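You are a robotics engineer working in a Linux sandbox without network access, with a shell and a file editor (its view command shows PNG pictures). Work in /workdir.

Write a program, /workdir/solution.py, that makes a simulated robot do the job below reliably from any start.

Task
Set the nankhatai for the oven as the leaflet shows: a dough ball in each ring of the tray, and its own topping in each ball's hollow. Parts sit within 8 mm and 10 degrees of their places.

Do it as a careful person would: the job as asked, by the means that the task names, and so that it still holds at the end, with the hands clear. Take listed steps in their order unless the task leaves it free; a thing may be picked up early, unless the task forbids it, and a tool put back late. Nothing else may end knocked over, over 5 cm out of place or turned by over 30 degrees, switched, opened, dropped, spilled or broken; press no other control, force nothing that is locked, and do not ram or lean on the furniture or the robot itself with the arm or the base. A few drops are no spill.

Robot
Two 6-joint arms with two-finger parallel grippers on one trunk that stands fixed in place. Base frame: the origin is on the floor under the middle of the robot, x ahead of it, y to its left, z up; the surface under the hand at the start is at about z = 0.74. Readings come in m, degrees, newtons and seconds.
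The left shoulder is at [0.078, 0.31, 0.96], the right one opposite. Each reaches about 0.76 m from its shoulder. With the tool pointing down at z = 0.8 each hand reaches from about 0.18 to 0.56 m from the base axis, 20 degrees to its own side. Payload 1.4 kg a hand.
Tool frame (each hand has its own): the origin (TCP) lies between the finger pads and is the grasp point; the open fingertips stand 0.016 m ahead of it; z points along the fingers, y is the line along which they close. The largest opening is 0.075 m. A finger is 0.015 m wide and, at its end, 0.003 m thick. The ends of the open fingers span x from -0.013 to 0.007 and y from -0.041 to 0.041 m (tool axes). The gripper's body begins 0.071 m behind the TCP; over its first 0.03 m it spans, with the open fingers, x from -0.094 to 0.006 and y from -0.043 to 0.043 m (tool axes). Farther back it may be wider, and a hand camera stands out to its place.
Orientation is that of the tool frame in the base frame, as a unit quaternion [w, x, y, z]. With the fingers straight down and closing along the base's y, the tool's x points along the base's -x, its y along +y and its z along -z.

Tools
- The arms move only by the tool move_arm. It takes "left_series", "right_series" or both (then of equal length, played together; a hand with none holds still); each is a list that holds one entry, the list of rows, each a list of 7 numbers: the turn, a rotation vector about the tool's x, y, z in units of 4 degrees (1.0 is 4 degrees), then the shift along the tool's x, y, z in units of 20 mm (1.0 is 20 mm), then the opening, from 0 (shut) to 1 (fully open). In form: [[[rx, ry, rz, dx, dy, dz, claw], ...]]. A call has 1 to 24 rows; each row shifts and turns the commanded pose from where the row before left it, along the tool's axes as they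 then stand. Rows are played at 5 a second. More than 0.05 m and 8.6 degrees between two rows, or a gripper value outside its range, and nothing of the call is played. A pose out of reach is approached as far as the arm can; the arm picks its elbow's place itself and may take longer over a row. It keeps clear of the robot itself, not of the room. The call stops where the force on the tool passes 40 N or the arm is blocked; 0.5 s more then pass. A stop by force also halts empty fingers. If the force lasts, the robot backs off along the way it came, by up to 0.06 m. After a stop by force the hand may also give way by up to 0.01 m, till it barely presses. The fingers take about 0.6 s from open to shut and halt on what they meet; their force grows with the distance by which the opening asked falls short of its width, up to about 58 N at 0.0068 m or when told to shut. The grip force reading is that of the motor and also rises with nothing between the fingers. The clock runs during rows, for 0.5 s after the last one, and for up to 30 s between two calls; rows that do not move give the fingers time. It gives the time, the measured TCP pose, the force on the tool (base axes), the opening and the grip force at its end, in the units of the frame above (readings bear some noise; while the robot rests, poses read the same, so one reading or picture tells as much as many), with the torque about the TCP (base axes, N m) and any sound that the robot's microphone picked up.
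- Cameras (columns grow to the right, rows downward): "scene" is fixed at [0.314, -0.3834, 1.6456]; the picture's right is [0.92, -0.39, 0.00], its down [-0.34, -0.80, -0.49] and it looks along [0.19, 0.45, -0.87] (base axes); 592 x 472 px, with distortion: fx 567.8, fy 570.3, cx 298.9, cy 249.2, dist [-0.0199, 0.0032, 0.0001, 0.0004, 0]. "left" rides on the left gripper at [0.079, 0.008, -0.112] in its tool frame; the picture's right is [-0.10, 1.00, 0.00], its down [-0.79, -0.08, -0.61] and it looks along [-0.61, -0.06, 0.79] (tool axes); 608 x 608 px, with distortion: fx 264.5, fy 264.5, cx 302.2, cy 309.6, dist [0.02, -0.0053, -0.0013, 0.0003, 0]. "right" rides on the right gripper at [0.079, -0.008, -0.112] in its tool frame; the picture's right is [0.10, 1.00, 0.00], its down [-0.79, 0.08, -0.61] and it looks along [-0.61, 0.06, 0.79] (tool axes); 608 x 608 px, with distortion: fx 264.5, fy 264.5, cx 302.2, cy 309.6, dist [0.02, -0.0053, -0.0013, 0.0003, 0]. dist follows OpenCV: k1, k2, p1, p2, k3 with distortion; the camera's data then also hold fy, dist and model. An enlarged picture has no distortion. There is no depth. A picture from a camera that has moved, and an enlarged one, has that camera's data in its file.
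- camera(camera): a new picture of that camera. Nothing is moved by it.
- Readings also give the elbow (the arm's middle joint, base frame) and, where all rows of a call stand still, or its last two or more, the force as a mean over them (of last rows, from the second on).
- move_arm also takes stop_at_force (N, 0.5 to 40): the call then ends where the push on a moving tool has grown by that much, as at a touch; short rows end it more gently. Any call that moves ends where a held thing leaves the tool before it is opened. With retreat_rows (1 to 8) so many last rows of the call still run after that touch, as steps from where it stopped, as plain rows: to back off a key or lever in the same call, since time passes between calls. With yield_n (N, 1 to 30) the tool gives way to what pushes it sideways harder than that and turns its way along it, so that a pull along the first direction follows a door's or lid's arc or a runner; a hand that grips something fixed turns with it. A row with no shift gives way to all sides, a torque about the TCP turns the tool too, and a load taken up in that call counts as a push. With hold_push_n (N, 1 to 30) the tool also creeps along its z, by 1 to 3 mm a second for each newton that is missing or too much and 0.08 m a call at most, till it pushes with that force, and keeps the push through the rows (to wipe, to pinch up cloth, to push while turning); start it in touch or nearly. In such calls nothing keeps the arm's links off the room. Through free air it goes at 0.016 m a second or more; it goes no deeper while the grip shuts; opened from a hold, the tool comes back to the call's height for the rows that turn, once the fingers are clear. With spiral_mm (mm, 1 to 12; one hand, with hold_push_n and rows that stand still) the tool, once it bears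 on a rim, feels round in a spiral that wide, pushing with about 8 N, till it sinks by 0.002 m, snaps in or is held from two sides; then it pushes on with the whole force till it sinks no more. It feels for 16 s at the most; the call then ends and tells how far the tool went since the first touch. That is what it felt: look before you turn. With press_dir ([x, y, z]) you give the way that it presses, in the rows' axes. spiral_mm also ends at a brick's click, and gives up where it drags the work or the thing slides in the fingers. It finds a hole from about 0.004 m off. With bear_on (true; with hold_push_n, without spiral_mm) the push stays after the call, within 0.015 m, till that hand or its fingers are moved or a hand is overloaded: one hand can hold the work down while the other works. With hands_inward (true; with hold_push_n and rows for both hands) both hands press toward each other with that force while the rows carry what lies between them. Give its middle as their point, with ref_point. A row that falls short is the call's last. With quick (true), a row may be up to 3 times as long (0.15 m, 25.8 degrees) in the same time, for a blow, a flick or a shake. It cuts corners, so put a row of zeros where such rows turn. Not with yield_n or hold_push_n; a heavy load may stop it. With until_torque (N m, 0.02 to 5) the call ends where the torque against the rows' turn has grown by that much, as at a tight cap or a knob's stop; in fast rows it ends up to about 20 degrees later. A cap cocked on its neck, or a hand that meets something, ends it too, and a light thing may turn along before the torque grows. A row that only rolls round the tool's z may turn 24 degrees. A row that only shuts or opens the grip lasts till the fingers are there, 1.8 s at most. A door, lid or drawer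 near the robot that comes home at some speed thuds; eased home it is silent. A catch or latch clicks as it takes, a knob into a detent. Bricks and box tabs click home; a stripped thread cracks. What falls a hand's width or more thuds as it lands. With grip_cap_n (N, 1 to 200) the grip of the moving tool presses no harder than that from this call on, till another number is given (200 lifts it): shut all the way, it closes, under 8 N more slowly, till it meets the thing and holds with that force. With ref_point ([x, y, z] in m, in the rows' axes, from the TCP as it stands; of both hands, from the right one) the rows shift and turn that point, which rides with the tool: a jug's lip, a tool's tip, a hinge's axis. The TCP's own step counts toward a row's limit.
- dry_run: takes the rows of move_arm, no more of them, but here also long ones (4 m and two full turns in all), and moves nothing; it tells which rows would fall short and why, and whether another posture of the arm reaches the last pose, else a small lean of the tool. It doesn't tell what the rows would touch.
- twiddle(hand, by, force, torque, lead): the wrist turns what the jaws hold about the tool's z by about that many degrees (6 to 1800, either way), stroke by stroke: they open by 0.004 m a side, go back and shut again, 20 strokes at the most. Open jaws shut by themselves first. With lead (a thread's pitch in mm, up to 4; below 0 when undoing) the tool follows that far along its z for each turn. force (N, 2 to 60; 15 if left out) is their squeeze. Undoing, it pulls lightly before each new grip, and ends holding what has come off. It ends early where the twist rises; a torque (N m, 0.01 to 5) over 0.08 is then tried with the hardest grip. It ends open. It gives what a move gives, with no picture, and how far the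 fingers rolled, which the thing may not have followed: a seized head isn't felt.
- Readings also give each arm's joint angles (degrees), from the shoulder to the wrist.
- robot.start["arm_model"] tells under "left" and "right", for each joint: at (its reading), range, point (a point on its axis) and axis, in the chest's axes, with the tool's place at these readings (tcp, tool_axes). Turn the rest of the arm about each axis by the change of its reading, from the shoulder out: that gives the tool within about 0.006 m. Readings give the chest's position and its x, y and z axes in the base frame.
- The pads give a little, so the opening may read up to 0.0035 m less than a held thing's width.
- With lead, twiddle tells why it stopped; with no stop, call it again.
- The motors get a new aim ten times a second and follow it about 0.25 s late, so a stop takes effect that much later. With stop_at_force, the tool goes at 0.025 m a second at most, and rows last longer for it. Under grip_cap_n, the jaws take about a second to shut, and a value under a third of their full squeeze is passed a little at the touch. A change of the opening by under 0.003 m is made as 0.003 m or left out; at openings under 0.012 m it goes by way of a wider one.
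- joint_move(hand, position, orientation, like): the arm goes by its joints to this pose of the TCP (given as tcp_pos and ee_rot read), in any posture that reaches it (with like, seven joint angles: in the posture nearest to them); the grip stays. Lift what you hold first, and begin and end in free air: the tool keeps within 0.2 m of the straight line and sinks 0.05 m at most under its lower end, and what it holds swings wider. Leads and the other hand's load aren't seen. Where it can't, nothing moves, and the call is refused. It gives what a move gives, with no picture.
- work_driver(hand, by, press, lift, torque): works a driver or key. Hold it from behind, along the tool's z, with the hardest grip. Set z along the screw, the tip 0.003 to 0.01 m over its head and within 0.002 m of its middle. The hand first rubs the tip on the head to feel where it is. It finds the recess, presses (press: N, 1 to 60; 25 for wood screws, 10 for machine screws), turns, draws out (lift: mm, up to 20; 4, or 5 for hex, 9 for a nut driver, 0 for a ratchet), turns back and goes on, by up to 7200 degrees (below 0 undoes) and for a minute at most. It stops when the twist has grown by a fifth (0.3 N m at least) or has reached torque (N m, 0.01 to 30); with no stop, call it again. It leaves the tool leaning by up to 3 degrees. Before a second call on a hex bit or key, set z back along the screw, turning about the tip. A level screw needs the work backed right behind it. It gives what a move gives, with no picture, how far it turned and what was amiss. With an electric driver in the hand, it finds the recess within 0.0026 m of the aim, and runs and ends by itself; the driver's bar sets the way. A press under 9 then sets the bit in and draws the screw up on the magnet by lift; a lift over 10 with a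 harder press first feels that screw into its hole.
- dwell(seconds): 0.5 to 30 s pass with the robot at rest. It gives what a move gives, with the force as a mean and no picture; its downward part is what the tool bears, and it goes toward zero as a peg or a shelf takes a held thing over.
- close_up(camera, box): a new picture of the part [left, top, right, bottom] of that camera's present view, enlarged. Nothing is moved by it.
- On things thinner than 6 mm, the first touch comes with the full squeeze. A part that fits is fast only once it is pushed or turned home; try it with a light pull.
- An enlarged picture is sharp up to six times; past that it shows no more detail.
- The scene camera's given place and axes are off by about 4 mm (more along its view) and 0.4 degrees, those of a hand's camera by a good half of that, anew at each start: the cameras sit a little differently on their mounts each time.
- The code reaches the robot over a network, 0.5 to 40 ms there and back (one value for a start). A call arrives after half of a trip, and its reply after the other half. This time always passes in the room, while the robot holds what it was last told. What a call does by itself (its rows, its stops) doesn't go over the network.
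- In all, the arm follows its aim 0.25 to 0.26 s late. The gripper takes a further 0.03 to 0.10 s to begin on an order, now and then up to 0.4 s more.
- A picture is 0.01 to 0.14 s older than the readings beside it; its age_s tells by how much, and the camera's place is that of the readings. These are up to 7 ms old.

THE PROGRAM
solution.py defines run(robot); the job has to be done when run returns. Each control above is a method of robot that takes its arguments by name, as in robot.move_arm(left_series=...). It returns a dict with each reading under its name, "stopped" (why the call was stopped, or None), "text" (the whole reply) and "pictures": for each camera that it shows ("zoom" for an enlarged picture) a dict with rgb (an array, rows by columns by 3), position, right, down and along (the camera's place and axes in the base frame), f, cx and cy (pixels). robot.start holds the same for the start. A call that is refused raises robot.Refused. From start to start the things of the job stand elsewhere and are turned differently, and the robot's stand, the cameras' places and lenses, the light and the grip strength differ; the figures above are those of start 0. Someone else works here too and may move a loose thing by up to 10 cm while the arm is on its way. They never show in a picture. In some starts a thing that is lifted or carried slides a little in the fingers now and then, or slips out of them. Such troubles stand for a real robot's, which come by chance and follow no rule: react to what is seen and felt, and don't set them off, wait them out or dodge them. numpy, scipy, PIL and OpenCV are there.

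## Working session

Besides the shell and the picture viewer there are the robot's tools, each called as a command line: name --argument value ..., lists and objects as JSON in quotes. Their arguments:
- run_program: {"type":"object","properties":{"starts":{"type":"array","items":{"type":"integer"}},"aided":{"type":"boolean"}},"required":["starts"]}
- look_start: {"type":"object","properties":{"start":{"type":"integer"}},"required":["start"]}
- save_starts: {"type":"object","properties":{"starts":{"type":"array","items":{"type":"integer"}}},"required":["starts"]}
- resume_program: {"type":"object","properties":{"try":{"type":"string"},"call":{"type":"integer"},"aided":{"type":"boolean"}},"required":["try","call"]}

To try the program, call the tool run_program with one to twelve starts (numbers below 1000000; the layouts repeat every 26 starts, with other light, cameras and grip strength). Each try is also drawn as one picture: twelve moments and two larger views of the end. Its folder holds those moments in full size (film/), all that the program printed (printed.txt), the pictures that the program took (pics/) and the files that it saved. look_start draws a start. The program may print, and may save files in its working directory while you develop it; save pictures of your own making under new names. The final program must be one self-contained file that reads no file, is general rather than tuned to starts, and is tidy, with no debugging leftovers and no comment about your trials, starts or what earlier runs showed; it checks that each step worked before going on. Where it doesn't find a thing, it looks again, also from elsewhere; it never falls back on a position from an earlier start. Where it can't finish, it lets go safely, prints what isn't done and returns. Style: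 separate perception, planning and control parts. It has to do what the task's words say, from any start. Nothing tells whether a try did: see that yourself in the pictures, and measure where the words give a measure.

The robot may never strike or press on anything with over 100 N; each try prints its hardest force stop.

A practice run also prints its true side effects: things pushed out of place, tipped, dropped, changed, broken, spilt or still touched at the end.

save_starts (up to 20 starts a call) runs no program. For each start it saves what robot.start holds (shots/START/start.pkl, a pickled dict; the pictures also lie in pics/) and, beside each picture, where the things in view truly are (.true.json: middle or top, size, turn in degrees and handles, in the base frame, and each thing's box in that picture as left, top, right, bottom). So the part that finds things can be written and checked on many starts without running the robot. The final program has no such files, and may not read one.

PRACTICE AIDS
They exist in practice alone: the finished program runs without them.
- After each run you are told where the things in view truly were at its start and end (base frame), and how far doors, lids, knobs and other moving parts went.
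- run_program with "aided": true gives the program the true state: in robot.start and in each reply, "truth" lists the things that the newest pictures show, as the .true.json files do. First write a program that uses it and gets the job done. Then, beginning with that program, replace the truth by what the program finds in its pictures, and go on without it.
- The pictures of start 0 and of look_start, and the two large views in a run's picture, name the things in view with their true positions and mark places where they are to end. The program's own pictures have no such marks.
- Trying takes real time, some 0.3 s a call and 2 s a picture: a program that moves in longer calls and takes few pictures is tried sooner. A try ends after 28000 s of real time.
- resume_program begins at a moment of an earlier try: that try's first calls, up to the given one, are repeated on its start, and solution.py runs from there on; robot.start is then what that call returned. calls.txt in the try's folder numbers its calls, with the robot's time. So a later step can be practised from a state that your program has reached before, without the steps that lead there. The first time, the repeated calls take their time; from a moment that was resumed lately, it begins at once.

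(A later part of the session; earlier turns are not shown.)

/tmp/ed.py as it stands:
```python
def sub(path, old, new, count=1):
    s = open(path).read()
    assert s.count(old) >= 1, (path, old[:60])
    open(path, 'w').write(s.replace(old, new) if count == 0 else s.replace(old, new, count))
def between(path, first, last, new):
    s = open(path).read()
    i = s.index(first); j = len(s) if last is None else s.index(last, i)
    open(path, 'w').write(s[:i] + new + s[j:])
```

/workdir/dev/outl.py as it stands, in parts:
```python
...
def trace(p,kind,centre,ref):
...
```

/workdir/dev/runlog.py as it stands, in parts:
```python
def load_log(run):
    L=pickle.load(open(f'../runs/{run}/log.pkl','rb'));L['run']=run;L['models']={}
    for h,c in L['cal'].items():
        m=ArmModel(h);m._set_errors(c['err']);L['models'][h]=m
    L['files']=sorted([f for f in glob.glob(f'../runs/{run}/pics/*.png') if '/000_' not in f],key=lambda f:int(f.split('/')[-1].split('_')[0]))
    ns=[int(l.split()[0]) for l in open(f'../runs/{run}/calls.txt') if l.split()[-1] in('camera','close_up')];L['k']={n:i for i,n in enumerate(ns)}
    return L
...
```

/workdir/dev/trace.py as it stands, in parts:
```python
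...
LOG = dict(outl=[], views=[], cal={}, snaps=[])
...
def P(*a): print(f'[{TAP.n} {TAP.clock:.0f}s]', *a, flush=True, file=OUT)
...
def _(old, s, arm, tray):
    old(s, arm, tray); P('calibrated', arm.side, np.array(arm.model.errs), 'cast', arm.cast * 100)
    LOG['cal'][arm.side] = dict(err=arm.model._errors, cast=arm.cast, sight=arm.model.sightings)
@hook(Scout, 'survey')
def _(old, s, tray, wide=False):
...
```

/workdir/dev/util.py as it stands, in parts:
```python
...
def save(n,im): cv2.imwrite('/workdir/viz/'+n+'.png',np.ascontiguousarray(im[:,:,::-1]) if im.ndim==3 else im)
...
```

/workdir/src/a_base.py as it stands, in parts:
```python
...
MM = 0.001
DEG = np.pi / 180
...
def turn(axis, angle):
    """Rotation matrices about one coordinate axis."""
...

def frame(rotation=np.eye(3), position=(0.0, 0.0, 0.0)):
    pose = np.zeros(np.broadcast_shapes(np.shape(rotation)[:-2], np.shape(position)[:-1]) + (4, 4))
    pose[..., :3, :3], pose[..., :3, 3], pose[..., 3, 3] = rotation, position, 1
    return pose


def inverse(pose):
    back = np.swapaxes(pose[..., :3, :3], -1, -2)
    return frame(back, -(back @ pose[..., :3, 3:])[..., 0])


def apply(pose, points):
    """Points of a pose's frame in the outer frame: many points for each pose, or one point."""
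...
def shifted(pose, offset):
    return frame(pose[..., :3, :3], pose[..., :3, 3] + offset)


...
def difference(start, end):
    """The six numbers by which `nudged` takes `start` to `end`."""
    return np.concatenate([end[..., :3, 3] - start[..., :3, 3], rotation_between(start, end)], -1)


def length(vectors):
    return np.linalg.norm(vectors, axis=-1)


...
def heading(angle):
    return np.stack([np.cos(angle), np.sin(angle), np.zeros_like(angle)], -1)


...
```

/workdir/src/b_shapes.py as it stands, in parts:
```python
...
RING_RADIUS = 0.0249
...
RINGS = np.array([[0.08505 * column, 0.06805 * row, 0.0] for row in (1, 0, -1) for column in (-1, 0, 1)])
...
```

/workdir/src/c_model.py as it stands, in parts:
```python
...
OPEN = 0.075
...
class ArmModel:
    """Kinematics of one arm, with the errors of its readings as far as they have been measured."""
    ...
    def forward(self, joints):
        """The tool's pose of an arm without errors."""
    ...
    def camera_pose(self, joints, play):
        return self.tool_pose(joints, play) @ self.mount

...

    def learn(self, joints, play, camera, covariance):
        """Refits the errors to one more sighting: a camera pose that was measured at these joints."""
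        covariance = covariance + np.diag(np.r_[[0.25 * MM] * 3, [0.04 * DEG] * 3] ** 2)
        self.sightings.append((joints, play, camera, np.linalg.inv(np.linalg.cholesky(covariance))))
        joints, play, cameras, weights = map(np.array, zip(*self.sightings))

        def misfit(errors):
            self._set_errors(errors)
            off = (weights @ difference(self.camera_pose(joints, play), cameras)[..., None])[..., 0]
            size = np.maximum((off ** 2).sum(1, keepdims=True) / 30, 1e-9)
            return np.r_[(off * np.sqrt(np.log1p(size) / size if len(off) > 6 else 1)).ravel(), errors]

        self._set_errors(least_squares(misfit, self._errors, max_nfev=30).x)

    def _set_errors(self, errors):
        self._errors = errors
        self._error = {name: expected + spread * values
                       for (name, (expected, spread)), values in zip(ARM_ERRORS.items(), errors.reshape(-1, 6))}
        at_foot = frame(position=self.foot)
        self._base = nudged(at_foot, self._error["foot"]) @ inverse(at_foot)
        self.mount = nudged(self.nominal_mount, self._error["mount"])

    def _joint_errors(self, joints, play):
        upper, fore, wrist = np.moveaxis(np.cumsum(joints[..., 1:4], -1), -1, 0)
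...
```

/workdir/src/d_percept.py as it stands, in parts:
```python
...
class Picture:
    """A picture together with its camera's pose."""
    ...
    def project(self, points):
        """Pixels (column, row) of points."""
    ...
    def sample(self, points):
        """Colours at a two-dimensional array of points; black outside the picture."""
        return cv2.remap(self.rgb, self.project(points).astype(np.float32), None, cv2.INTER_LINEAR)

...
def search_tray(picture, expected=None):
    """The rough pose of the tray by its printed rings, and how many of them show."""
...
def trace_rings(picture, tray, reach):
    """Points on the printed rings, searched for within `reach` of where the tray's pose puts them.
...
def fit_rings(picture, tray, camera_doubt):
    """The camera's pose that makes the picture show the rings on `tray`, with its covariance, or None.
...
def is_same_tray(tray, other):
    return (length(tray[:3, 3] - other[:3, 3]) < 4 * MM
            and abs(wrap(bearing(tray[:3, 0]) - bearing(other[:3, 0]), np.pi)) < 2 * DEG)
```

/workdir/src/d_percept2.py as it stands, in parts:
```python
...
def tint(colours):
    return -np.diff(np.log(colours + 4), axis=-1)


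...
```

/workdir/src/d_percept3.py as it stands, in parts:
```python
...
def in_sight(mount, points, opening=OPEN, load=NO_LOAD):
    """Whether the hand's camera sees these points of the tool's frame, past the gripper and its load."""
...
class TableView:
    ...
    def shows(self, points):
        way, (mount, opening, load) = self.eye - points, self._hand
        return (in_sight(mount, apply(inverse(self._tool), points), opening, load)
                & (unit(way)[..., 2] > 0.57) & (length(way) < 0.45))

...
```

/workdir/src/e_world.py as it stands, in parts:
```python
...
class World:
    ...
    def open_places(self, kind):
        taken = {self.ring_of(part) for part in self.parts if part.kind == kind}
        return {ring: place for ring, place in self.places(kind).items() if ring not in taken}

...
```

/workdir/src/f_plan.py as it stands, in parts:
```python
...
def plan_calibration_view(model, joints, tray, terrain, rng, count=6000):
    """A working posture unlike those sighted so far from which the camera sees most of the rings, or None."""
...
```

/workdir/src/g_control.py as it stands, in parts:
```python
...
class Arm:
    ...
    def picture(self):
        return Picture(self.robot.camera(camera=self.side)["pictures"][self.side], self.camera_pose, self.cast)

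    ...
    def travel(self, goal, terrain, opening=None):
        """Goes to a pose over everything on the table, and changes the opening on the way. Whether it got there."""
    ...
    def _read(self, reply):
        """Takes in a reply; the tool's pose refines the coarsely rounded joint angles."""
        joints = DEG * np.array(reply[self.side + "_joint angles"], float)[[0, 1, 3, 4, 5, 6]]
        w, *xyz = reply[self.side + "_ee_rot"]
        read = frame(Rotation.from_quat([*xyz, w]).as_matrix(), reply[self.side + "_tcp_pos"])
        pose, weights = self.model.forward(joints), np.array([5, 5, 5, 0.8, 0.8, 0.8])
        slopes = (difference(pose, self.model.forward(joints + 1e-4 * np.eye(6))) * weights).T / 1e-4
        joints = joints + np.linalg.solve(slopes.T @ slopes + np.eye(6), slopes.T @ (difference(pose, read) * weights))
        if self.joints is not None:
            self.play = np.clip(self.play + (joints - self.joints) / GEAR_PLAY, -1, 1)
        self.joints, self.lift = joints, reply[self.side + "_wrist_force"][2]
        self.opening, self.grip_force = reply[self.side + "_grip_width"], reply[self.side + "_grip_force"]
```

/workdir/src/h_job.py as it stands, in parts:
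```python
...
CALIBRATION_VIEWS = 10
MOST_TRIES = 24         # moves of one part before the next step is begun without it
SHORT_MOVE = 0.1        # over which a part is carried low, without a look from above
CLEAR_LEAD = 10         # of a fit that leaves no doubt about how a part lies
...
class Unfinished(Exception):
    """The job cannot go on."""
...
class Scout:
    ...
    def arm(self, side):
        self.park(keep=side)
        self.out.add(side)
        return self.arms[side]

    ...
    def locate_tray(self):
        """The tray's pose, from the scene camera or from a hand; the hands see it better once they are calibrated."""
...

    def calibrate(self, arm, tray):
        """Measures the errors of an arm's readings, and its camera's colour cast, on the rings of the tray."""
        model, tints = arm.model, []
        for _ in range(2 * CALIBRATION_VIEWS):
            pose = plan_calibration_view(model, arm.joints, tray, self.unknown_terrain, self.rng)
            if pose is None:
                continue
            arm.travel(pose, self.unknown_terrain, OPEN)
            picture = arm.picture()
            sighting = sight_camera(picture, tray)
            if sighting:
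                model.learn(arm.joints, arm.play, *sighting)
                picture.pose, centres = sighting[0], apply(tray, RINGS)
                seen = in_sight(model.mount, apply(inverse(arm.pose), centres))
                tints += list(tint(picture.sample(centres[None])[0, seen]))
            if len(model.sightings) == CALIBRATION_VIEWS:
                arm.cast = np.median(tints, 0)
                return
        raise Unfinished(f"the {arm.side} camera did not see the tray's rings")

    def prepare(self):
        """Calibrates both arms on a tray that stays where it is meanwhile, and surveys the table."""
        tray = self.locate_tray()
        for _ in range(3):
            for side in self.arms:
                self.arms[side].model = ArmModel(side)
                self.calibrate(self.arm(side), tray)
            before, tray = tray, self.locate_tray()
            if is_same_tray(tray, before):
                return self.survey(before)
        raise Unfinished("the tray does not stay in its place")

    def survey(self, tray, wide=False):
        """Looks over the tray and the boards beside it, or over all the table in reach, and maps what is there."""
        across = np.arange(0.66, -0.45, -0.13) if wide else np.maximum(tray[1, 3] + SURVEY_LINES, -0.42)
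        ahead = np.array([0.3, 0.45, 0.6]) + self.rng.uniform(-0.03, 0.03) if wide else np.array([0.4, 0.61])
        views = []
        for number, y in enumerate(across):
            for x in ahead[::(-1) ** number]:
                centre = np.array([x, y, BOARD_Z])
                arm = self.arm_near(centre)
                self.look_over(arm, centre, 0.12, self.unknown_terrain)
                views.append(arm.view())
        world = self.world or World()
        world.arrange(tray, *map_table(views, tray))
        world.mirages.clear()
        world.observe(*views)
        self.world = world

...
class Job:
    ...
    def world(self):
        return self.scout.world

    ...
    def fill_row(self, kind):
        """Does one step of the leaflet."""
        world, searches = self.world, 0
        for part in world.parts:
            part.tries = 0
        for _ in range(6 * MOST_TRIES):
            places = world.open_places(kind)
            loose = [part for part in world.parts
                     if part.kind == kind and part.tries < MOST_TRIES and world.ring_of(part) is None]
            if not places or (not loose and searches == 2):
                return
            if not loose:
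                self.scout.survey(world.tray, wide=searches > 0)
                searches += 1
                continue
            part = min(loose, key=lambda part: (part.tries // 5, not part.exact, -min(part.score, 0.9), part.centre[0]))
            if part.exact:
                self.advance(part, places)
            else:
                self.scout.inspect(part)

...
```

```bash
cd /workdir && cat src/b_shapes.py | head -50; ls dev; cat dev/t_hold.py | head -30; ls runs/031_start119/pics | head -50 | tr '\n' ' '; sed -n 20,52p runs/031_start119/calls.txt | tr '\n' ';'
```

```text
# ======================================================================================
# Known shapes, and what the leaflet asks for
# ======================================================================================

TABLE_Z, LINER_Z, BOARD_Z, RIM_Z, CLUTTER_Z = 0.740, 0.744, 0.748, 0.753, 0.785
TRAY_SIZE, LINER_SIZE = np.array([0.29, 0.24]), np.array([0.2644, 0.2152])
RING_RADIUS = 0.0249
# Ring centres in the tray's frame, far row first; x runs along the rows, to the right.
RINGS = np.array([[0.08505 * column, 0.06805 * row, 0.0] for row in (1, 0, -1) for column in (-1, 0, 1)])
# The leaflet's steps: what goes into which row. Nuts lie along the row, narrow end to the right.
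ROWS = {"cardamom": 0, "rose": 1, "cocoa": 2, "almond": 0, "cherry": 1, "pistachio": 2}
MOST_SHIFT, MOST_TURN = 8 * MM, 10 * DEG


@dataclass(eq=False)
class Shape:
    """A part as a stack of level rings round its middle, right way up; x points to a nut's narrow end."""

    rings: np.ndarray           # ring, corner, coordinate
    is_round: bool
    grip_axes: list             # lines along which it can be pinched: direction, angle it may be off by, risk
    squeeze: float              # by how much the fingers fall short of its width to hold it without a dent
    softness: float = 1e-4      # by what share a grip may change its width

    def __post_init__(self):
        self.corners = self.rings.reshape(-1, 3)
        self.radius = length(self.corners).max()
        self.height = np.ptp(self.corners[:, 2])
        levels, areas = self.rings.mean(1), self.rings[..., :2].var(1).sum(1)
        self.centre_of_mass = np.average(levels, 0, areas * np.convolve(np.diff(levels[:, 2]), [1, 1]))
        closed = np.concatenate([self.rings[:1] * [0, 0, 1], self.rings, self.rings[-1:] * [0, 0, 1]])
        closed = np.concatenate([closed, closed[:, :1]], 1)
        self.skin = cv2.resize(closed, (20 * int(self.radius / MM), 24 * len(closed))).reshape(-1, 3)
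        self.dots = np.vstack([self.corners, self.skin[::len(self.skin) // 200 | 1]])


def turned_rings(profile, corners):
    spokes = heading(np.linspace(0, 2 * np.pi, corners, endpoint=False))
    return MM * np.array([radius * spokes + z * UP for radius, z in profile])


def nut_rings(size, taper):
    x, y, _ = heading(np.linspace(0, 2 * np.pi, 20, endpoint=False)).T
    y = y * (1 - taper * x)
    levels = [(0.54, -1), (0.868, -0.69), (1, -0.19), (0.932, 0.4), (0.652, 0.836), (0.24, 1)]
    return MM * np.array(size) / 2 * [np.column_stack([s * x, s * y / y.max(), z + 0 * x]) for s, z in levels]


ak.py
bench26.pkl
bench_collect.py
brief.sh
cal1.pkl
cal10.pkl
cal2.pkl
calb1.pkl
calb18.pkl
col1.py
col2.py
common.py
dark.pkl
data.py
exp1.py
exp10.py
exp11.py
exp2.py
exp3.py
exp4.py
exp5.py
exp6.py
exp7.py
exp8.py
exp9.py
exp_grip.py
exp_short.py
fails.py
fine.py
fit1.py
fit2.py
fit3.py
fit4.py
fit5.py
fit6.py
fitshape.py
fric.py
kin.py
lin.pkl
look3.py
outl.py
pnp.py
reach.py
runlog.py
show.sh
t5.py
t5b.py
t5c.py
t_bench.py
t_body.py
t_cher.py
t_dark.py
t_dry.py
t_fit.py
t_fz.py
t_grip.py
t_grips.py
t_grips2.py
t_grips3.py
t_grips4.py
t_grips5.py
t_grips6.py
t_hold.py
t_hold2.py
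t_inst.py
t_moves.py
t_outl.py
t_over.py
t_pinch.py
t_pitch.py
t_plan.py
t_refit.py
t_rel.py
t_rem.py
t_right.py
t_rings.py
t_short.py
t_sight.py
t_snap.py
t_spot.py
t_spot2.py
t_steps.py
t_surv.py
t_tmp.py
t_trayv.py
t_truth.py
terrain_old.txt
tips.py
tips2.py
tr_all.py
trace.py
traced.pkl
traygeo.py
util.py
v1.py
v2.py
v3.py
v4.py
v5.py
v6.py
exec(open('common.py').read());exec(open('runlog.py').read())
ims=[]
def draw(L,e,size=256):
    pic=log_pic(L,e);im=pic.rgb.astype(np.uint8).copy();o=trace_outline(pic,e['kind'],e['guess'])
    im=np.clip(im*1.3,0,255).astype(np.uint8)
    if o:
        for p in pic.project(apply(o.plane,np.column_stack([o.points,0*o.points[:,0]]))): cv2.circle(im,(int(p[0]),int(p[1])),2,(0,255,0),-1)
    if e.get('fits'):
        P=pic.project(apply(e['fits'][-1]['pose'],SHAPES[e['kind']].corners));cv2.polylines(im,[cv2.convexHull(P.astype(np.int32))],True,(0,255,255),1)
    F=pic.project(apply(e['tool'],finger_points(e['opening']))).reshape(4,-1,2)
    for f in F[[0,2]]: cv2.polylines(im,[f.astype(np.int32)],False,(255,0,255),1)
    im=cv2.resize(im,(size,size),interpolation=cv2.INTER_AREA);cv2.putText(im,str(e['n']),(3,14),0,0.5,(255,255,255),1);return im
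for a in sys.argv[1:]:
    run,ns=a.split(':');L=load_log(run)
    for n in ns.split(','): ims.append(draw(L,[e for e in L['outl'] if e['n']==int(n)][0],320))
while len(ims)%4: ims.append(0*ims[0])
save('a',np.vstack([np.hstack(ims[k:k+4]) for k in range(0,len(ims),4)]))
000_left.json 000_left.png 000_right.json 000_right.png 000_scene.json 000_scene.png 004_scene.json 004_scene.png 007_left.json 007_left.png 009_left.json 009_left.png 012_left.json 012_left.png 014_left.json 014_left.png 017_left.json 017_left.png 019_left.json 019_left.png 022_left.json 022_left.png 024_left.json 024_left.png 028_left.json 028_left.png 031_left.json 031_left.png 037_right.json 037_right.png 040_right.json 040_right.png 044_right.json 044_right.png 047_right.json 047_right.png 049_right.json 049_right.png 052_right.json 052_right.png 056_right.json 056_right.png 058_right.json 058_right.png 061_right.json 061_right.png 063_right.json 063_right.png 066_right.json 066_right.png 20 42.6 s move_arm;21 45.7 s move_arm;22 45.8 s camera;23 50.2 s move_arm;24 50.3 s camera;25 56.0 s move_arm;26 59.0 s move_arm;27 62.9 s move_arm;28 63.0 s camera;29 68.2 s move_arm;30 68.2 s camera;31 73.9 s move_arm;32 75.6 s move_arm;33 75.6 s camera;34 80.4 s move_arm;35 80.4 s camera;36 84.0 s move_arm;37 84.1 s camera;38 88.3 s move_arm;39 88.3 s camera;40 94.2 s move_arm;41 94.9 s move_arm;42 95.0 s camera;43 98.8 s move_arm;44 98.9 s camera;45 102.7 s move_arm;46 102.7 s camera;47 105.7 s move_arm;48 105.8 s camera;49 109.1 s move_arm;50 109.1 s camera;51 112.7 s move_arm;52 112.7 s camera;
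```

```bash
cd /workdir && cat dev/common.py && cat > dev/t_cal.py <<'E'
exec(open('common.py').read());exec(open('runlog.py').read())
import json
ims=[]
for a in sys.argv[1:]:
    run,side=a.split(':');L=load_log(run)
    S=L['cal'][side]['sight']
    fs=[f for f in L['files'] if f.endswith(side+'.png')][:4]
    tray=L['table'][0]
    for f,s in zip(fs,S):
        d=json.load(open(f[:-4]+'.json'));d=d.get('camera',d) if 'f' not in d else d
        d['rgb']=cv2.imread(f)[:,:,::-1].copy()
        m=ArmModel(side);pic=Picture(d,m.camera_pose(s[0],s[1]))
        im=d['rgb'].copy()
        for P,c in((pic.pose,(0,255,0)),(s[2],(255,0,255))):
            pic.pose=P
            for r in apply(tray,RINGS): cv2.polylines(im,[pic.project(r+RING_RADIUS*heading(np.linspace(0,6.3,30))).astype(np.int32)],True,c,1)
        ims.append(cv2.resize(im,(456,456),interpolation=cv2.INTER_AREA))
save('a',np.vstack([np.hstack(ims[k:k+4]) for k in range(0,len(ims),4)]))
E
cd dev && python t_cal.py 031_start119:right 020_start43:right
```

```text
import sys,pickle,json,time,glob
sys.path.insert(0,'/workdir/dev')
exec(''.join(open(f).read() for f in sorted(glob.glob('/workdir/src/*.py'))))
from util import loadpic,save,scat
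np.set_printoptions(precision=1,suppress=True,linewidth=220,floatmode='fixed',sign=' ')
```

View /workdir/viz/a.png

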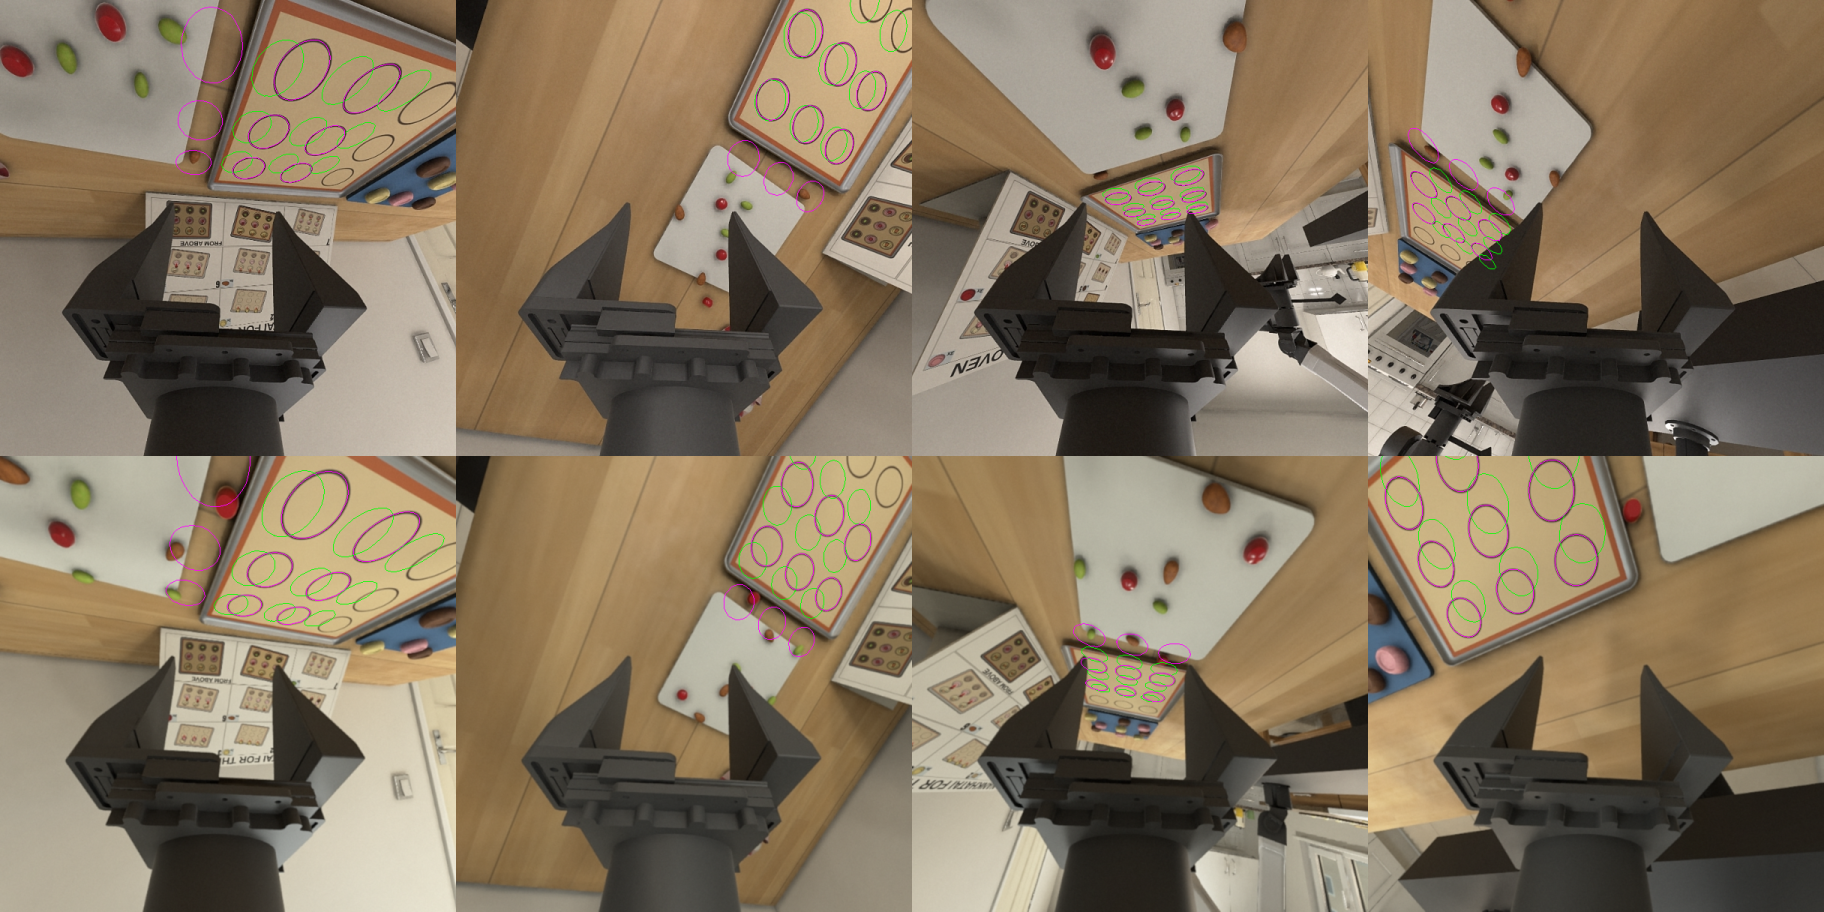

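```bash
cd /workdir && cat /tmp/ed.py && cat > /tmp/e1.py <<'E'
exec(open('/tmp/ed.py').read())
between('src/d_percept.py','def sight_camera','def measure_tray','''def best_repeat(picture, tray):
    """The pattern repeats. Of a pose that fits it and those a whole ring away, the one at which most of it shows."""
    others = [shifted(tray, tray[:3, :3] @ step) for step in RINGS if step.any()]
    return max([tray, *others], key=lambda pose: len(trace_rings(picture, pose, 4 * MM)[0]) + 15 * (pose is tray))


def sight_camera(picture, tray):
    """The pose of a camera that may be some degrees off, measured on the rings of the tray."""
    seen, count = search_tray(picture, tray)
    if count < 2.5:
        return None
    if seen[:3, 0] @ tray[:3, 0] < 0:
        seen = seen @ frame(turn(2, np.pi))
    for _ in range(3):
        picture.pose = tray @ inverse(seen) @ picture.pose
        fit = fit_rings(picture, tray, np.r_[[40 * MM] * 3, [8 * DEG] * 3])
        if fit is None:
            break
        picture.pose = fit[0]
        seen = best_repeat(picture, tray)
        if seen is tray:
            return fit
    return None


''')
E
python /tmp/e1.py && sed -n 140,195p src/d_percept.py
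```

```text
def sub(path, old, new, count=1):
    s = open(path).read()
    assert s.count(old) >= 1, (path, old[:60])
    open(path, 'w').write(s.replace(old, new) if count == 0 else s.replace(old, new, count))
def between(path, first, last, new):
    s = open(path).read()
    i = s.index(first); j = len(s) if last is None else s.index(last, i)
    open(path, 'w').write(s[:i] + new + s[j:])
            way = rays @ camera[:3, :3].T
            points = camera[:3, 3] + way * ((LINER_Z - camera[2, 3]) / way[:, 2:])
            return np.r_[(length(points - centres[numbers]) - RING_RADIUS) * scale / 0.4, trial]

        fit = least_squares(misfit, change, loss="soft_l1")
        if len(rays) >= 25:     # balls in the rings leave few points with bare liner far to both sides
            change = fit.x
    if len(rays) < 40 or np.median(abs(fit.fun)) > 0.8 or (np.bincount(numbers) >= 6).sum() < 3:
        return None
    covariance = np.linalg.inv(fit.jac.T @ fit.jac) * np.outer(camera_doubt, camera_doubt)
    return nudged(given, change * camera_doubt), covariance


def best_repeat(picture, tray):
    """The pattern repeats. Of a pose that fits it and those a whole ring away, the one at which most of it shows."""
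    others = [shifted(tray, tray[:3, :3] @ step) for step in RINGS if step.any()]
    return max([tray, *others], key=lambda pose: len(trace_rings(picture, pose, 4 * MM)[0]) + 15 * (pose is tray))


def sight_camera(picture, tray):
    """The pose of a camera that may be some degrees off, measured on the rings of the tray."""
    seen, count = search_tray(picture, tray)
    if count < 2.5:
        return None
    if seen[:3, 0] @ tray[:3, 0] < 0:
        seen = seen @ frame(turn(2, np.pi))
    for _ in range(3):
        picture.pose = tray @ inverse(seen) @ picture.pose
        fit = fit_rings(picture, tray, np.r_[[40 * MM] * 3, [8 * DEG] * 3])
        if fit is None:
            break
        picture.pose = fit[0]
        seen = best_repeat(picture, tray)
        if seen is tray:
            return fit
    return None


def measure_tray(picture, guess):
    """The tray's pose as a well-placed camera sees it near a guess, or None."""
    fit = fit_rings(picture, guess, np.r_[[10 * MM] * 2, 3 * MM, [0.3 * DEG] * 2, 3 * DEG])
    if fit is None:
        return None
    seen = picture.pose @ inverse(fit[0]) @ guess
    return frame(turn(2, bearing(seen[:3, 0])), at_height(picture.eye, seen[:3, 3], LINER_Z))


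def find_tray(picture, expected=None, rings=5.0):
    """The tray's pose if at least so many of its rings show in the picture of a well-placed camera, or None."""
    guess, count = search_tray(picture, expected)
    return measure_tray(picture, guess) if count >= rings else None


def is_same_tray(tray, other):
    return (length(tray[:3, 3] - other[:3, 3]) < 4 * MM
            and abs(wrap(bearing(tray[:3, 0]) - bearing(other[:3, 0]), np.pi)) < 2 * DEG)
```

```bash
cd /workdir/dev && cat > t_cal2.py <<'E'
exec(open('common.py').read());exec(open('runlog.py').read())
import json,os
from multiprocessing import Pool
def one(run):
    try: L=load_log(run)
    except Exception as e: return ''
    if 'table' not in L: return ''
    out=run+' off %s '%(apply(L['off'],L['table'][0][:3,3])*1000-L['table'][0][:3,3]*1000)[:2]
    for side in ('left','right'):
        S=L['cal'][side]['sight']
        fs=[f for f in L['files'] if f.endswith(side+'.png')][:26]
        ds=[json.load(open(f[:-4]+'.json')) for f in fs]
        tray=L['table'][0];m=ArmModel(side);errs=[]
        for s in S:
            nom=ArmModel(side);P=apply(nom.forward(s[0]),nom.mount[:3,3])
            k=int(np.argmin([length(P-d['position']) for d in ds]))
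            d=dict(ds[k]);d['rgb']=cv2.imread(fs[k])[:,:,::-1].copy()
            r=sight_camera(Picture(d,m.camera_pose(s[0],s[1])),tray)
            if r is None: errs.append(-1);continue
            tip=inverse(m.mount)[:3,3];errs.append(1000*length(apply(m.camera_pose(s[0],s[1]),tip)-apply(r[0],tip)))
            m.learn(s[0],s[1],*r)
        J,Pl,C,W=map(np.array,zip(*m.sightings))
        off=(W@difference(m.camera_pose(J,Pl),C)[...,None])[...,0]
        out+='\n   %s %s chi %s maxerr %.1f'%(side[0],np.array(errs),np.sort(length(off))[[4,-3,-2,-1]],abs(m._errors).max())
    return out
runs=[os.path.basename(f) for p in sys.argv[1:] for f in sorted(glob.glob('../runs/'+p))]
with Pool(8) as p:
    for o in p.imap(one,runs):
        if o: print(o.replace('  ',' '),flush=True)
E
nproc; time OMP_NUM_THREADS=1 OPENBLAS_NUM_THREADS=1 python t_cal2.py '020_start43' '026_start3' '031*' '030*' 2>&1 | tr -s ' '
```

```text
2
020_start43 off [-1.0 3.2] 
 l [ 2.8 5.6 1.5 1.4 0.5 0.4 0.8 1.1 0.5 0.5] chi [ 1.7 1.9 1.9 2.3] maxerr 0.9
 r [ 6.6 5.2 2.4 0.5 0.6 1.3 0.7 0.4 0.8 0.6] chi [ 1.4 1.6 1.9 1.9] maxerr 1.8
026_start3 off [ 2.8 2.3] 
 l [ 4.9 1.2 2.7 0.9 1.4 0.4 0.7 0.6 67.3 0.7] chi [ 1.6 2.1 2.1 259.4] maxerr 0.8
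 r [ 12.9 2.9 5.1 1.9 0.7 0.5 0.3 1.1 0.2 0.4] chi [ 1.6 2.1 2.3 3.0] maxerr 1.4
031_start106 off [-5.2 -4.7] 
 l [ 11.6 2.0 2.6 1.8 0.3 0.4 0.5 1.1 0.3 0.5] chi [ 1.3 1.6 1.7 1.9] maxerr 1.2
 r [ 7.0 0.9 0.6 0.5 1.1 0.6 1.1 0.6 0.6 0.3] chi [ 1.2 2.1 2.2 2.7] maxerr 0.9
031_start108 off [ 5.8 -4.1] 
 l [ 5.7 6.3 2.2 1.5 1.4 0.8 0.8 0.9 0.8 0.3] chi [ 1.5 1.8 1.8 1.9] maxerr 1.4
 r [ 20.3 1.1 3.1 1.8 1.8 0.3 1.1 0.6 0.4 0.4] chi [ 1.4 1.5 1.6 1.6] maxerr 1.5
031_start110 off [ 2.2 12.1] 
 l [ 13.5 3.0 2.5 1.2 0.7 0.7 0.7 0.8 1.1 1.6] chi [ 1.9 2.3 2.4 3.0] maxerr 1.4
 r [ 15.5 4.5 1.2 2.0 0.5 0.4 0.9 0.8 0.8 0.9] chi [ 1.8 2.2 2.6 4.3] maxerr 1.2
031_start111 off [-6.7 0.2] 
 l [ 6.7 2.8 2.1 1.2 0.9 0.9 0.2 0.8 0.2 0.6] chi [ 1.4 1.5 1.8 2.3] maxerr 1.1
 r [ 10.8 2.7 1.6 0.3 1.4 0.7 1.1 0.3 0.4 0.7] chi [ 1.5 1.6 1.9 2.2] maxerr 1.0
031_start114 off [-8.8 -4.7] 
 l [ 11.9 4.4 1.2 2.4 1.2 0.7 0.6 0.4 0.4 0.5] chi [ 1.2 1.3 1.4 1.6] maxerr 1.0
 r [ 8.4 3.1 0.5 0.7 0.3 0.5 0.8 0.6 0.6 0.3] chi [ 1.3 1.6 1.6 2.1] maxerr 1.1
031_start115 off [-0.5 -2.0] 
 l [ 3.9 5.0 1.4 0.9 0.5 0.2 0.8 0.3 0.8 0.7] chi [ 1.2 1.3 1.9 2.1] maxerr 1.2
 r [ 6.7 3.0 0.7 1.2 1.3 0.6 0.8 0.4 0.8 0.7] chi [ 1.5 1.8 1.9 2.4] maxerr 0.9
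031_start116 off [-4.1 -2.3] 
 l [ 10.3 6.3 2.1 0.7 0.7 0.7 0.5 0.5 0.8 1.2] chi [ 2.0 2.2 2.3 2.3] maxerr 1.3
 r [ 12.3 0.9 1.1 0.9 0.5 1.4 1.0 0.5 0.5 0.3] chi [ 1.7 1.9 1.9 1.9] maxerr 1.2
031_start119 off [-12.7 -2.9] 
 l [ 22.0 3.3 1.4 1.9 1.8 0.2 0.6 1.7 0.7 0.5] chi [ 1.5 2.8 3.2 4.7] maxerr 1.2
 r [20.5 6.1 2.0 1.8 0.5 0.5 0.8 -1.0 0.7 0.3] chi [ 1.4 1.7 1.9 2.9] maxerr 2.0
031_start120 off [ 2.7 1.7] 
 l [ 6.8 4.9 6.5 1.2 0.6 0.4 0.8 0.3 0.8 0.9] chi [ 1.5 1.8 1.9 2.1] maxerr 1.4
 r [ 16.8 3.1 2.5 0.5 0.9 0.8 0.8 0.4 0.6 0.5] chi [ 1.4 1.5 1.6 2.4] maxerr 1.2
031_start122 off [ 3.4 3.7] 
 l [ 6.1 2.4 1.8 4.6 2.3 0.4 0.5 0.9 0.8 0.6] chi [ 1.5 1.8 2.1 2.4] maxerr 1.3
 r [ 11.8 4.0 0.9 0.7 0.8 0.6 1.2 1.3 0.6 0.4] chi [ 1.4 2.2 2.7 3.0] maxerr 1.0
031_start124 off [-1.2 -9.6] 
 l [ 13.5 7.8 1.7 1.0 0.5 0.4 0.7 0.2 0.4 0.1] chi [ 1.2 1.3 1.6 1.9] maxerr 2.7
 r [ 13.9 2.3 0.4 2.0 0.5 0.4 0.5 0.9 0.9 0.4] chi [ 1.4 1.7 1.8 2.3] maxerr 1.6
031_start126 off [ 2.7 1.4] 
 l [ 5.0 3.2 5.2 1.4 1.8 0.5 0.3 0.3 0.5 0.6] chi [ 1.3 1.7 1.8 2.4] maxerr 1.4
 r [ 7.0 1.4 1.4 1.0 1.2 0.5 0.5 0.4 0.4 0.4] chi [ 1.1 1.5 1.7 1.7] maxerr 1.3
030_start52 off [-3.0 -0.2] 
 l [ 3.6 4.8 3.5 2.0 0.8 0.8 0.5 1.0 0.5 0.3] chi [ 1.1 1.5 1.7 2.3] maxerr 1.4
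 r [ 15.3 3.9 1.9 0.3 1.0 1.1 1.3 0.6 0.9 0.7] chi [ 1.3 1.8 2.3 2.7] maxerr 1.3
030_start53 off [-1.7 1.7] 
 l [ 8.1 7.3 2.1 0.8 1.5 0.4 1.5 1.2 0.4 0.5] chi [ 1.9 2.2 3.2 3.5] maxerr 1.5
 r [ 9.7 4.5 1.1 0.7 0.6 0.3 1.2 0.2 0.6 0.5] chi [ 1.8 2.1 2.2 2.8] maxerr 1.1
030_start55 off [-13.4 2.1] 
 l [ 19.1 3.6 3.4 1.1 0.5 0.4 0.7 0.5 0.1 1.3] chi [ 1.4 2.0 2.2 3.0] maxerr 0.9
 r [ 17.8 8.5 1.8 1.7 1.4 0.4 1.1 1.8 0.7 0.5] chi [ 1.3 2.1 2.4 6.4] maxerr 1.6
030_start57 off [ 6.2 3.1] 
 l [ 11.2 6.2 2.2 1.0 1.0 0.5 0.5 0.5 0.6 0.7] chi [ 1.5 2.3 2.3 2.9] maxerr 1.1
 r [ 6.4 7.5 1.0 1.0 1.4 1.1 0.3 0.2 0.2 0.4] chi [ 1.4 1.8 2.0 2.0] maxerr 1.6
030_start60 off [-5.9 -7.6] 
 l [ 18.7 2.1 8.7 1.3 0.5 0.2 0.6 0.3 0.3 0.4] chi [ 0.9 1.1 1.3 1.7] maxerr 1.4
 r [ 7.6 5.6 1.2 0.8 1.6 0.4 0.5 0.3 0.3 0.5] chi [ 1.2 1.7 1.7 2.0] maxerr 1.2
030_start61 off [ 0.4 10.6] 
 l [ 15.0 0.8 2.5 0.5 0.6 0.6 0.9 1.3 0.5 0.7] chi [ 1.7 2.1 2.2 2.5] maxerr 1.3
 r [ 13.9 1.3 1.8 0.6 0.7 0.5 0.7 0.2 0.8 0.8] chi [ 1.3 1.6 1.9 2.0] maxerr 0.9
030_start65 off [ 3.1 -3.7] 
 l [ 7.0 8.4 0.9 3.8 2.3 0.4 0.3 0.3 0.8 0.3] chi [ 1.5 1.9 1.9 3.0] maxerr 1.1
 r [ 4.5 6.6 0.9 0.7 0.3 0.8 0.7 0.6 0.6 0.3] chi [ 1.3 1.7 2.1 2.6] maxerr 1.1
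030_start66 off [-2.6 -4.5] 
 l [ 8.5 6.3 1.6 1.3 1.8 0.6 0.5 1.0 0.5 0.4] chi [ 1.3 1.8 2.0 2.2] maxerr 0.9
 r [ 7.6 5.2 1.5 1.4 1.8 0.7 0.8 0.4 0.9 0.7] chi [ 1.6 1.8 1.9 2.1] maxerr 1.3
030_start69 off [ 1.7 -3.2] 
 l [ 4.2 3.1 2.3 4.1 0.7 1.1 0.3 0.2 0.3 0.4] chi [ 1.4 1.5 1.6 1.6] maxerr 0.9
 r [ 3.3 2.5 1.1 2.7 0.6 0.3 1.6 0.7 0.8 0.6] chi [ 1.5 2.3 2.5 5.0] maxerr 1.9
030_start71 off [ 0.4 -2.5] 
 l [ 6.7 3.5 0.9 2.8 1.1 0.5 1.1 0.8 0.9 0.4] chi [ 1.8 2.0 2.0 2.1] maxerr 0.9
 r [ 2.7 4.4 0.7 0.6 0.2 0.9 0.5 0.4 0.4 0.6] chi [ 1.3 1.4 1.4 1.6] maxerr 0.7
030_start73 off [ 2.7 3.3] 
 l [ 6.4 1.3 1.5 1.7 1.0 0.2 0.5 0.8 0.3 0.1] chi [ 1.2 1.3 1.7 2.5] maxerr 0.8
 r [ 11.1 2.2 1.0 0.3 0.5 0.8 0.6 0.5 0.4 1.6] chi [ 1.4 1.9 1.9 4.5] maxerr 1.2
030_start75 off [ 3.5 -11.2] 
 l [ 10.9 4.3 5.1 1.7 0.8 1.1 0.8 0.5 0.5 0.6] chi [ 1.4 1.5 1.8 2.3] maxerr 1.6
 r [ 12.4 8.4 0.8 1.0 2.0 0.7 0.6 0.6 0.3 0.4] chi [ 1.0 1.8 1.8 2.0] maxerr 1.2
real	3m46.865s
user	4m47.786s
sys	0m40.757s
```

```bash
cd /workdir && for f in runs/03[01]_start*/trace.txt; do echo "$(dirname $f | sed 's/runs.//') $(tail -1 $f)"; done; cat > /tmp/e2.py <<'E'
exec(open('/tmp/ed.py').read())
between('src/c_model.py','    def learn(','    def _set_errors','''    def learn(self, joints, play, camera, covariance):
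        """Refits the errors to one more sighting: a camera pose that was measured at these joints."""
        covariance = covariance + np.diag(np.r_[[0.25 * MM] * 3, [0.04 * DEG] * 3] ** 2)
        self.sightings.append((joints, play, camera, np.linalg.inv(np.linalg.cholesky(covariance))))

        def misfit(errors):
            self._set_errors(errors)
            off = self._sighting_errors()
            size = np.maximum((off ** 2).sum(1, keepdims=True) / 30, 1e-9)
            return np.r_[(off * np.sqrt(np.log1p(size) / size if len(off) > 6 else 1)).ravel(), errors]

        self._set_errors(least_squares(misfit, self._errors, max_nfev=30).x)

    def is_sound(self):
        """Whether errors of a likely size explain all sightings but one."""
        return (length(self._sighting_errors()) > 10).sum() <= 1 and abs(self._errors).max() < 4.5

    def _sighting_errors(self):
        """By how many of their spreads the sightings differ from the model."""
        joints, play, cameras, weights = map(np.array, zip(*self.sightings))
        return (weights @ difference(self.camera_pose(joints, play), cameras)[..., None])[..., 0]

''')
between('src/h_job.py','    def calibrate(','    def survey(','''    def calibrate(self, arm, tray):
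        """Measures an arm's errors and its camera's colour cast on the rings of the tray. Whether that worked."""
        model = arm.model = ArmModel(arm.side)
        tints = []
        for _ in range(2 * CALIBRATION_VIEWS):
            pose = plan_calibration_view(model, arm.joints, tray, self.unknown_terrain, self.rng)
            if pose is None:
                continue
            arm.travel(pose, self.unknown_terrain, OPEN)
            picture = arm.picture()
            sighting = sight_camera(picture, tray)
            if sighting:
                model.learn(arm.joints, arm.play, *sighting)
                picture.pose, centres = sighting[0], apply(tray, RINGS)
                seen = in_sight(model.mount, apply(inverse(arm.pose), centres))
                tints += list(tint(picture.sample(centres[None])[0, seen]))
            if len(model.sightings) == CALIBRATION_VIEWS:
                arm.cast = np.median(tints, 0)
                break
        sound = len(model.sightings) == CALIBRATION_VIEWS and model.is_sound()
        if not sound:
            arm.model = ArmModel(arm.side)
        return sound

    def prepare(self):
        """Calibrates both arms on a tray that stays where it is meanwhile, and surveys the table."""
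        tray = self.locate_tray()
        for _ in range(5):
            sound = all(self.calibrate(self.arm(side), tray) for side in self.arms)
            before, tray = tray, self.locate_tray()
            if sound and is_same_tray(tray, before):
                return self.survey(before)
        raise Unfinished("the arms could not be calibrated on the tray")

''')
sub('src/h_job.py','''        for _ in range(6 * MOST_TRIES):
            places = world.open_places(kind)
''','''        for _ in range(6 * MOST_TRIES):
            if max(arm.clock for arm in self.scout.arms.values()) > MOST_TIME:
                raise Unfinished("the job takes too long")
            places = world.open_places(kind)
''')
sub('src/h_job.py','''SHORT_MOVE = 0.1 ''','''MOST_TIME = 6000        # seconds after which no further move is begun
SHORT_MOVE = 0.1 ''')
sub('src/g_control.py','''        self.joints, self.lift = joints, reply[self.side + "_wrist_force"][2]
''','''        self.joints, self.clock, self.lift = joints, reply["clock"], reply[self.side + "_wrist_force"][2]
''')
sub('dev/trace.py','''    old(s, arm, tray); P('calibrated', arm.side, np.array(arm.model.errs), 'cast', arm.cast * 100)
    LOG['cal'][arm.side] = dict(err=arm.model._errors, cast=arm.cast, sight=arm.model.sightings)
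''','''    ok = old(s, arm, tray); P('calibrated', ok, arm.side, np.array(getattr(arm.model, 'errs', [])), 'cast', arm.cast is not None and arm.cast * 100)
    LOG['cal'][arm.side] = dict(err=arm.model._errors, cast=arm.cast, sight=arm.model.sightings); return ok
''')
E
python /tmp/e2.py; cat build.sh; python - <<'E'
import pickle,glob
d=pickle.load(open(sorted(glob.glob('/workdir/shots/*/start.pkl'))[0],'rb'));print([k for k in d],d['clock'])
E
```

```text
030_start52 [982 1840s] real 2504s cpu 305s
030_start53 [1183 2153s] real 2837s cpu 388s
030_start55 [1060 1958s] real 2633s cpu 337s
030_start57 [1056 1950s] real 2670s cpu 375s
030_start60 [948 1780s] real 2471s cpu 313s
030_start61 [890 1582s] real 2221s cpu 274s
030_start65 [1184 2152s] real 2924s cpu 416s
030_start66 [1084 2105s] real 2761s cpu 389s
030_start69 [896 1695s] real 2284s cpu 307s
030_start71 [1421 2623s] real 3253s cpu 457s
030_start73 [1221 2326s] real 3055s cpu 450s
030_start75 [1006 1841s] real 2543s cpu 330s
031_start106 [742 1351s] real 2048s cpu 253s
031_start108 [1123 2106s] real 2820s cpu 378s
031_start110 [869 1619s] real 2330s cpu 303s
031_start111 [966 1800s] real 2489s cpu 329s
031_start114 [927 1789s] real 2457s cpu 344s
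031_start115 [878 1675s] real 2340s cpu 305s
031_start116 [797 1473s] real 2160s cpu 277s
031_start119 [2762 6524s] real 7000s cpu 1603s
031_start120 [860 1638s] real 2367s cpu 291s
031_start122 [794 1471s] real 2169s cpu 271s
031_start124 [705 1324s] real 1996s cpu 252s
031_start126 [791 1465s] real 2201s cpu 275s
#!/bin/bash
# usage: build.sh [extra files appended]
cd /workdir; cat src/*.py "$@" > solution.py; python -m py_compile solution.py && wc -l solution.py
['stopped', 'text', 'clock', 'left_tcp_pos', 'left_ee_rot', 'left_wrist_force', 'left_ft_torque', 'left_grip_width', 'left_grip_force', 'left_joint angles', 'left_elbow', 'right_tcp_pos', 'right_ee_rot', 'right_wrist_force', 'right_ft_torque', 'right_grip_width', 'right_grip_force', 'right_joint angles', 'right_elbow', 'chest position', 'chest axes', 'pictures', 'arm_model'] 0.0
```

```bash
cd /workdir && grep -H "TRAY MOVED" runs/03[01]_start*/trace.txt | cut -c6-120; sed -i 's/^MOST_TIME = 6000 /MOST_TIME = 7200 /' src/h_job.py; grep -n MOST_TIME src/h_job.py
```

```text
030_start52/trace.txt:[471 884s] TRAY MOVED [-0.3 -4.9] -0.014210887916307886
030_start52/trace.txt:[833 1575s] TRAY MOVED [-0.0 -5.5] -0.03342685232978431
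030_start53/trace.txt:[571 1064s] TRAY MOVED [ -0.3 -85.2] 0.045986264561111156
030_start53/trace.txt:[601 1125s] TRAY MOVED [  0.3 -84.9] 0.0886459368923085
030_start75/trace.txt:[719 1339s] TRAY MOVED [68.4 -1.9] 0.043058182411302125
031_start108/trace.txt:[92 209s] TRAY MOVED [ 68.2   1.5] 0.024473979173033265
031_start108/trace.txt:[119 262s] TRAY MOVED [ 68.1   1.5] -0.0487759441227475
031_start108/trace.txt:[145 314s] TRAY MOVED [ 68.3   1.0] -0.029645757074256672
031_start108/trace.txt:[174 374s] TRAY MOVED [ 67.7   1.9] 0.025968779637445035
031_start108/trace.txt:[248 516s] TRAY MOVED [ 66.8   1.6] -0.04488308929704231
031_start108/trace.txt:[629 1230s] TRAY MOVED [ 68.2   1.1] -0.053771121473611606
031_start110/trace.txt:[404 784s] TRAY MOVED [ 4.7 -0.6] -0.02898230355145772
031_start110/trace.txt:[452 879s] TRAY MOVED [67.4 -0.2] -0.10766739641715224
031_start110/trace.txt:[480 929s] TRAY MOVED [ 66.3   0.2] -0.024233205133010177
031_start116/trace.txt:[505 985s] TRAY MOVED [-2.7  3.2] -0.009936598182593426
031_start119/trace.txt:[1299 2917s] TRAY MOVED [-2.7 86.0] -0.10062933273534364
031_start119/trace.txt:[1652 3772s] TRAY MOVED [-4.4 85.2] -0.038913103501215573
031_start119/trace.txt:[2720 6429s] TRAY MOVED [-3.6 85.9] -0.000581771675789402
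031_start120/trace.txt:[356 720s] TRAY MOVED [-2.5  3.7] -0.032490035904744884
12:MOST_TIME = 7200        # seconds after which no further move is begun
368:            if max(arm.clock for arm in self.scout.arms.values()) > MOST_TIME:
```

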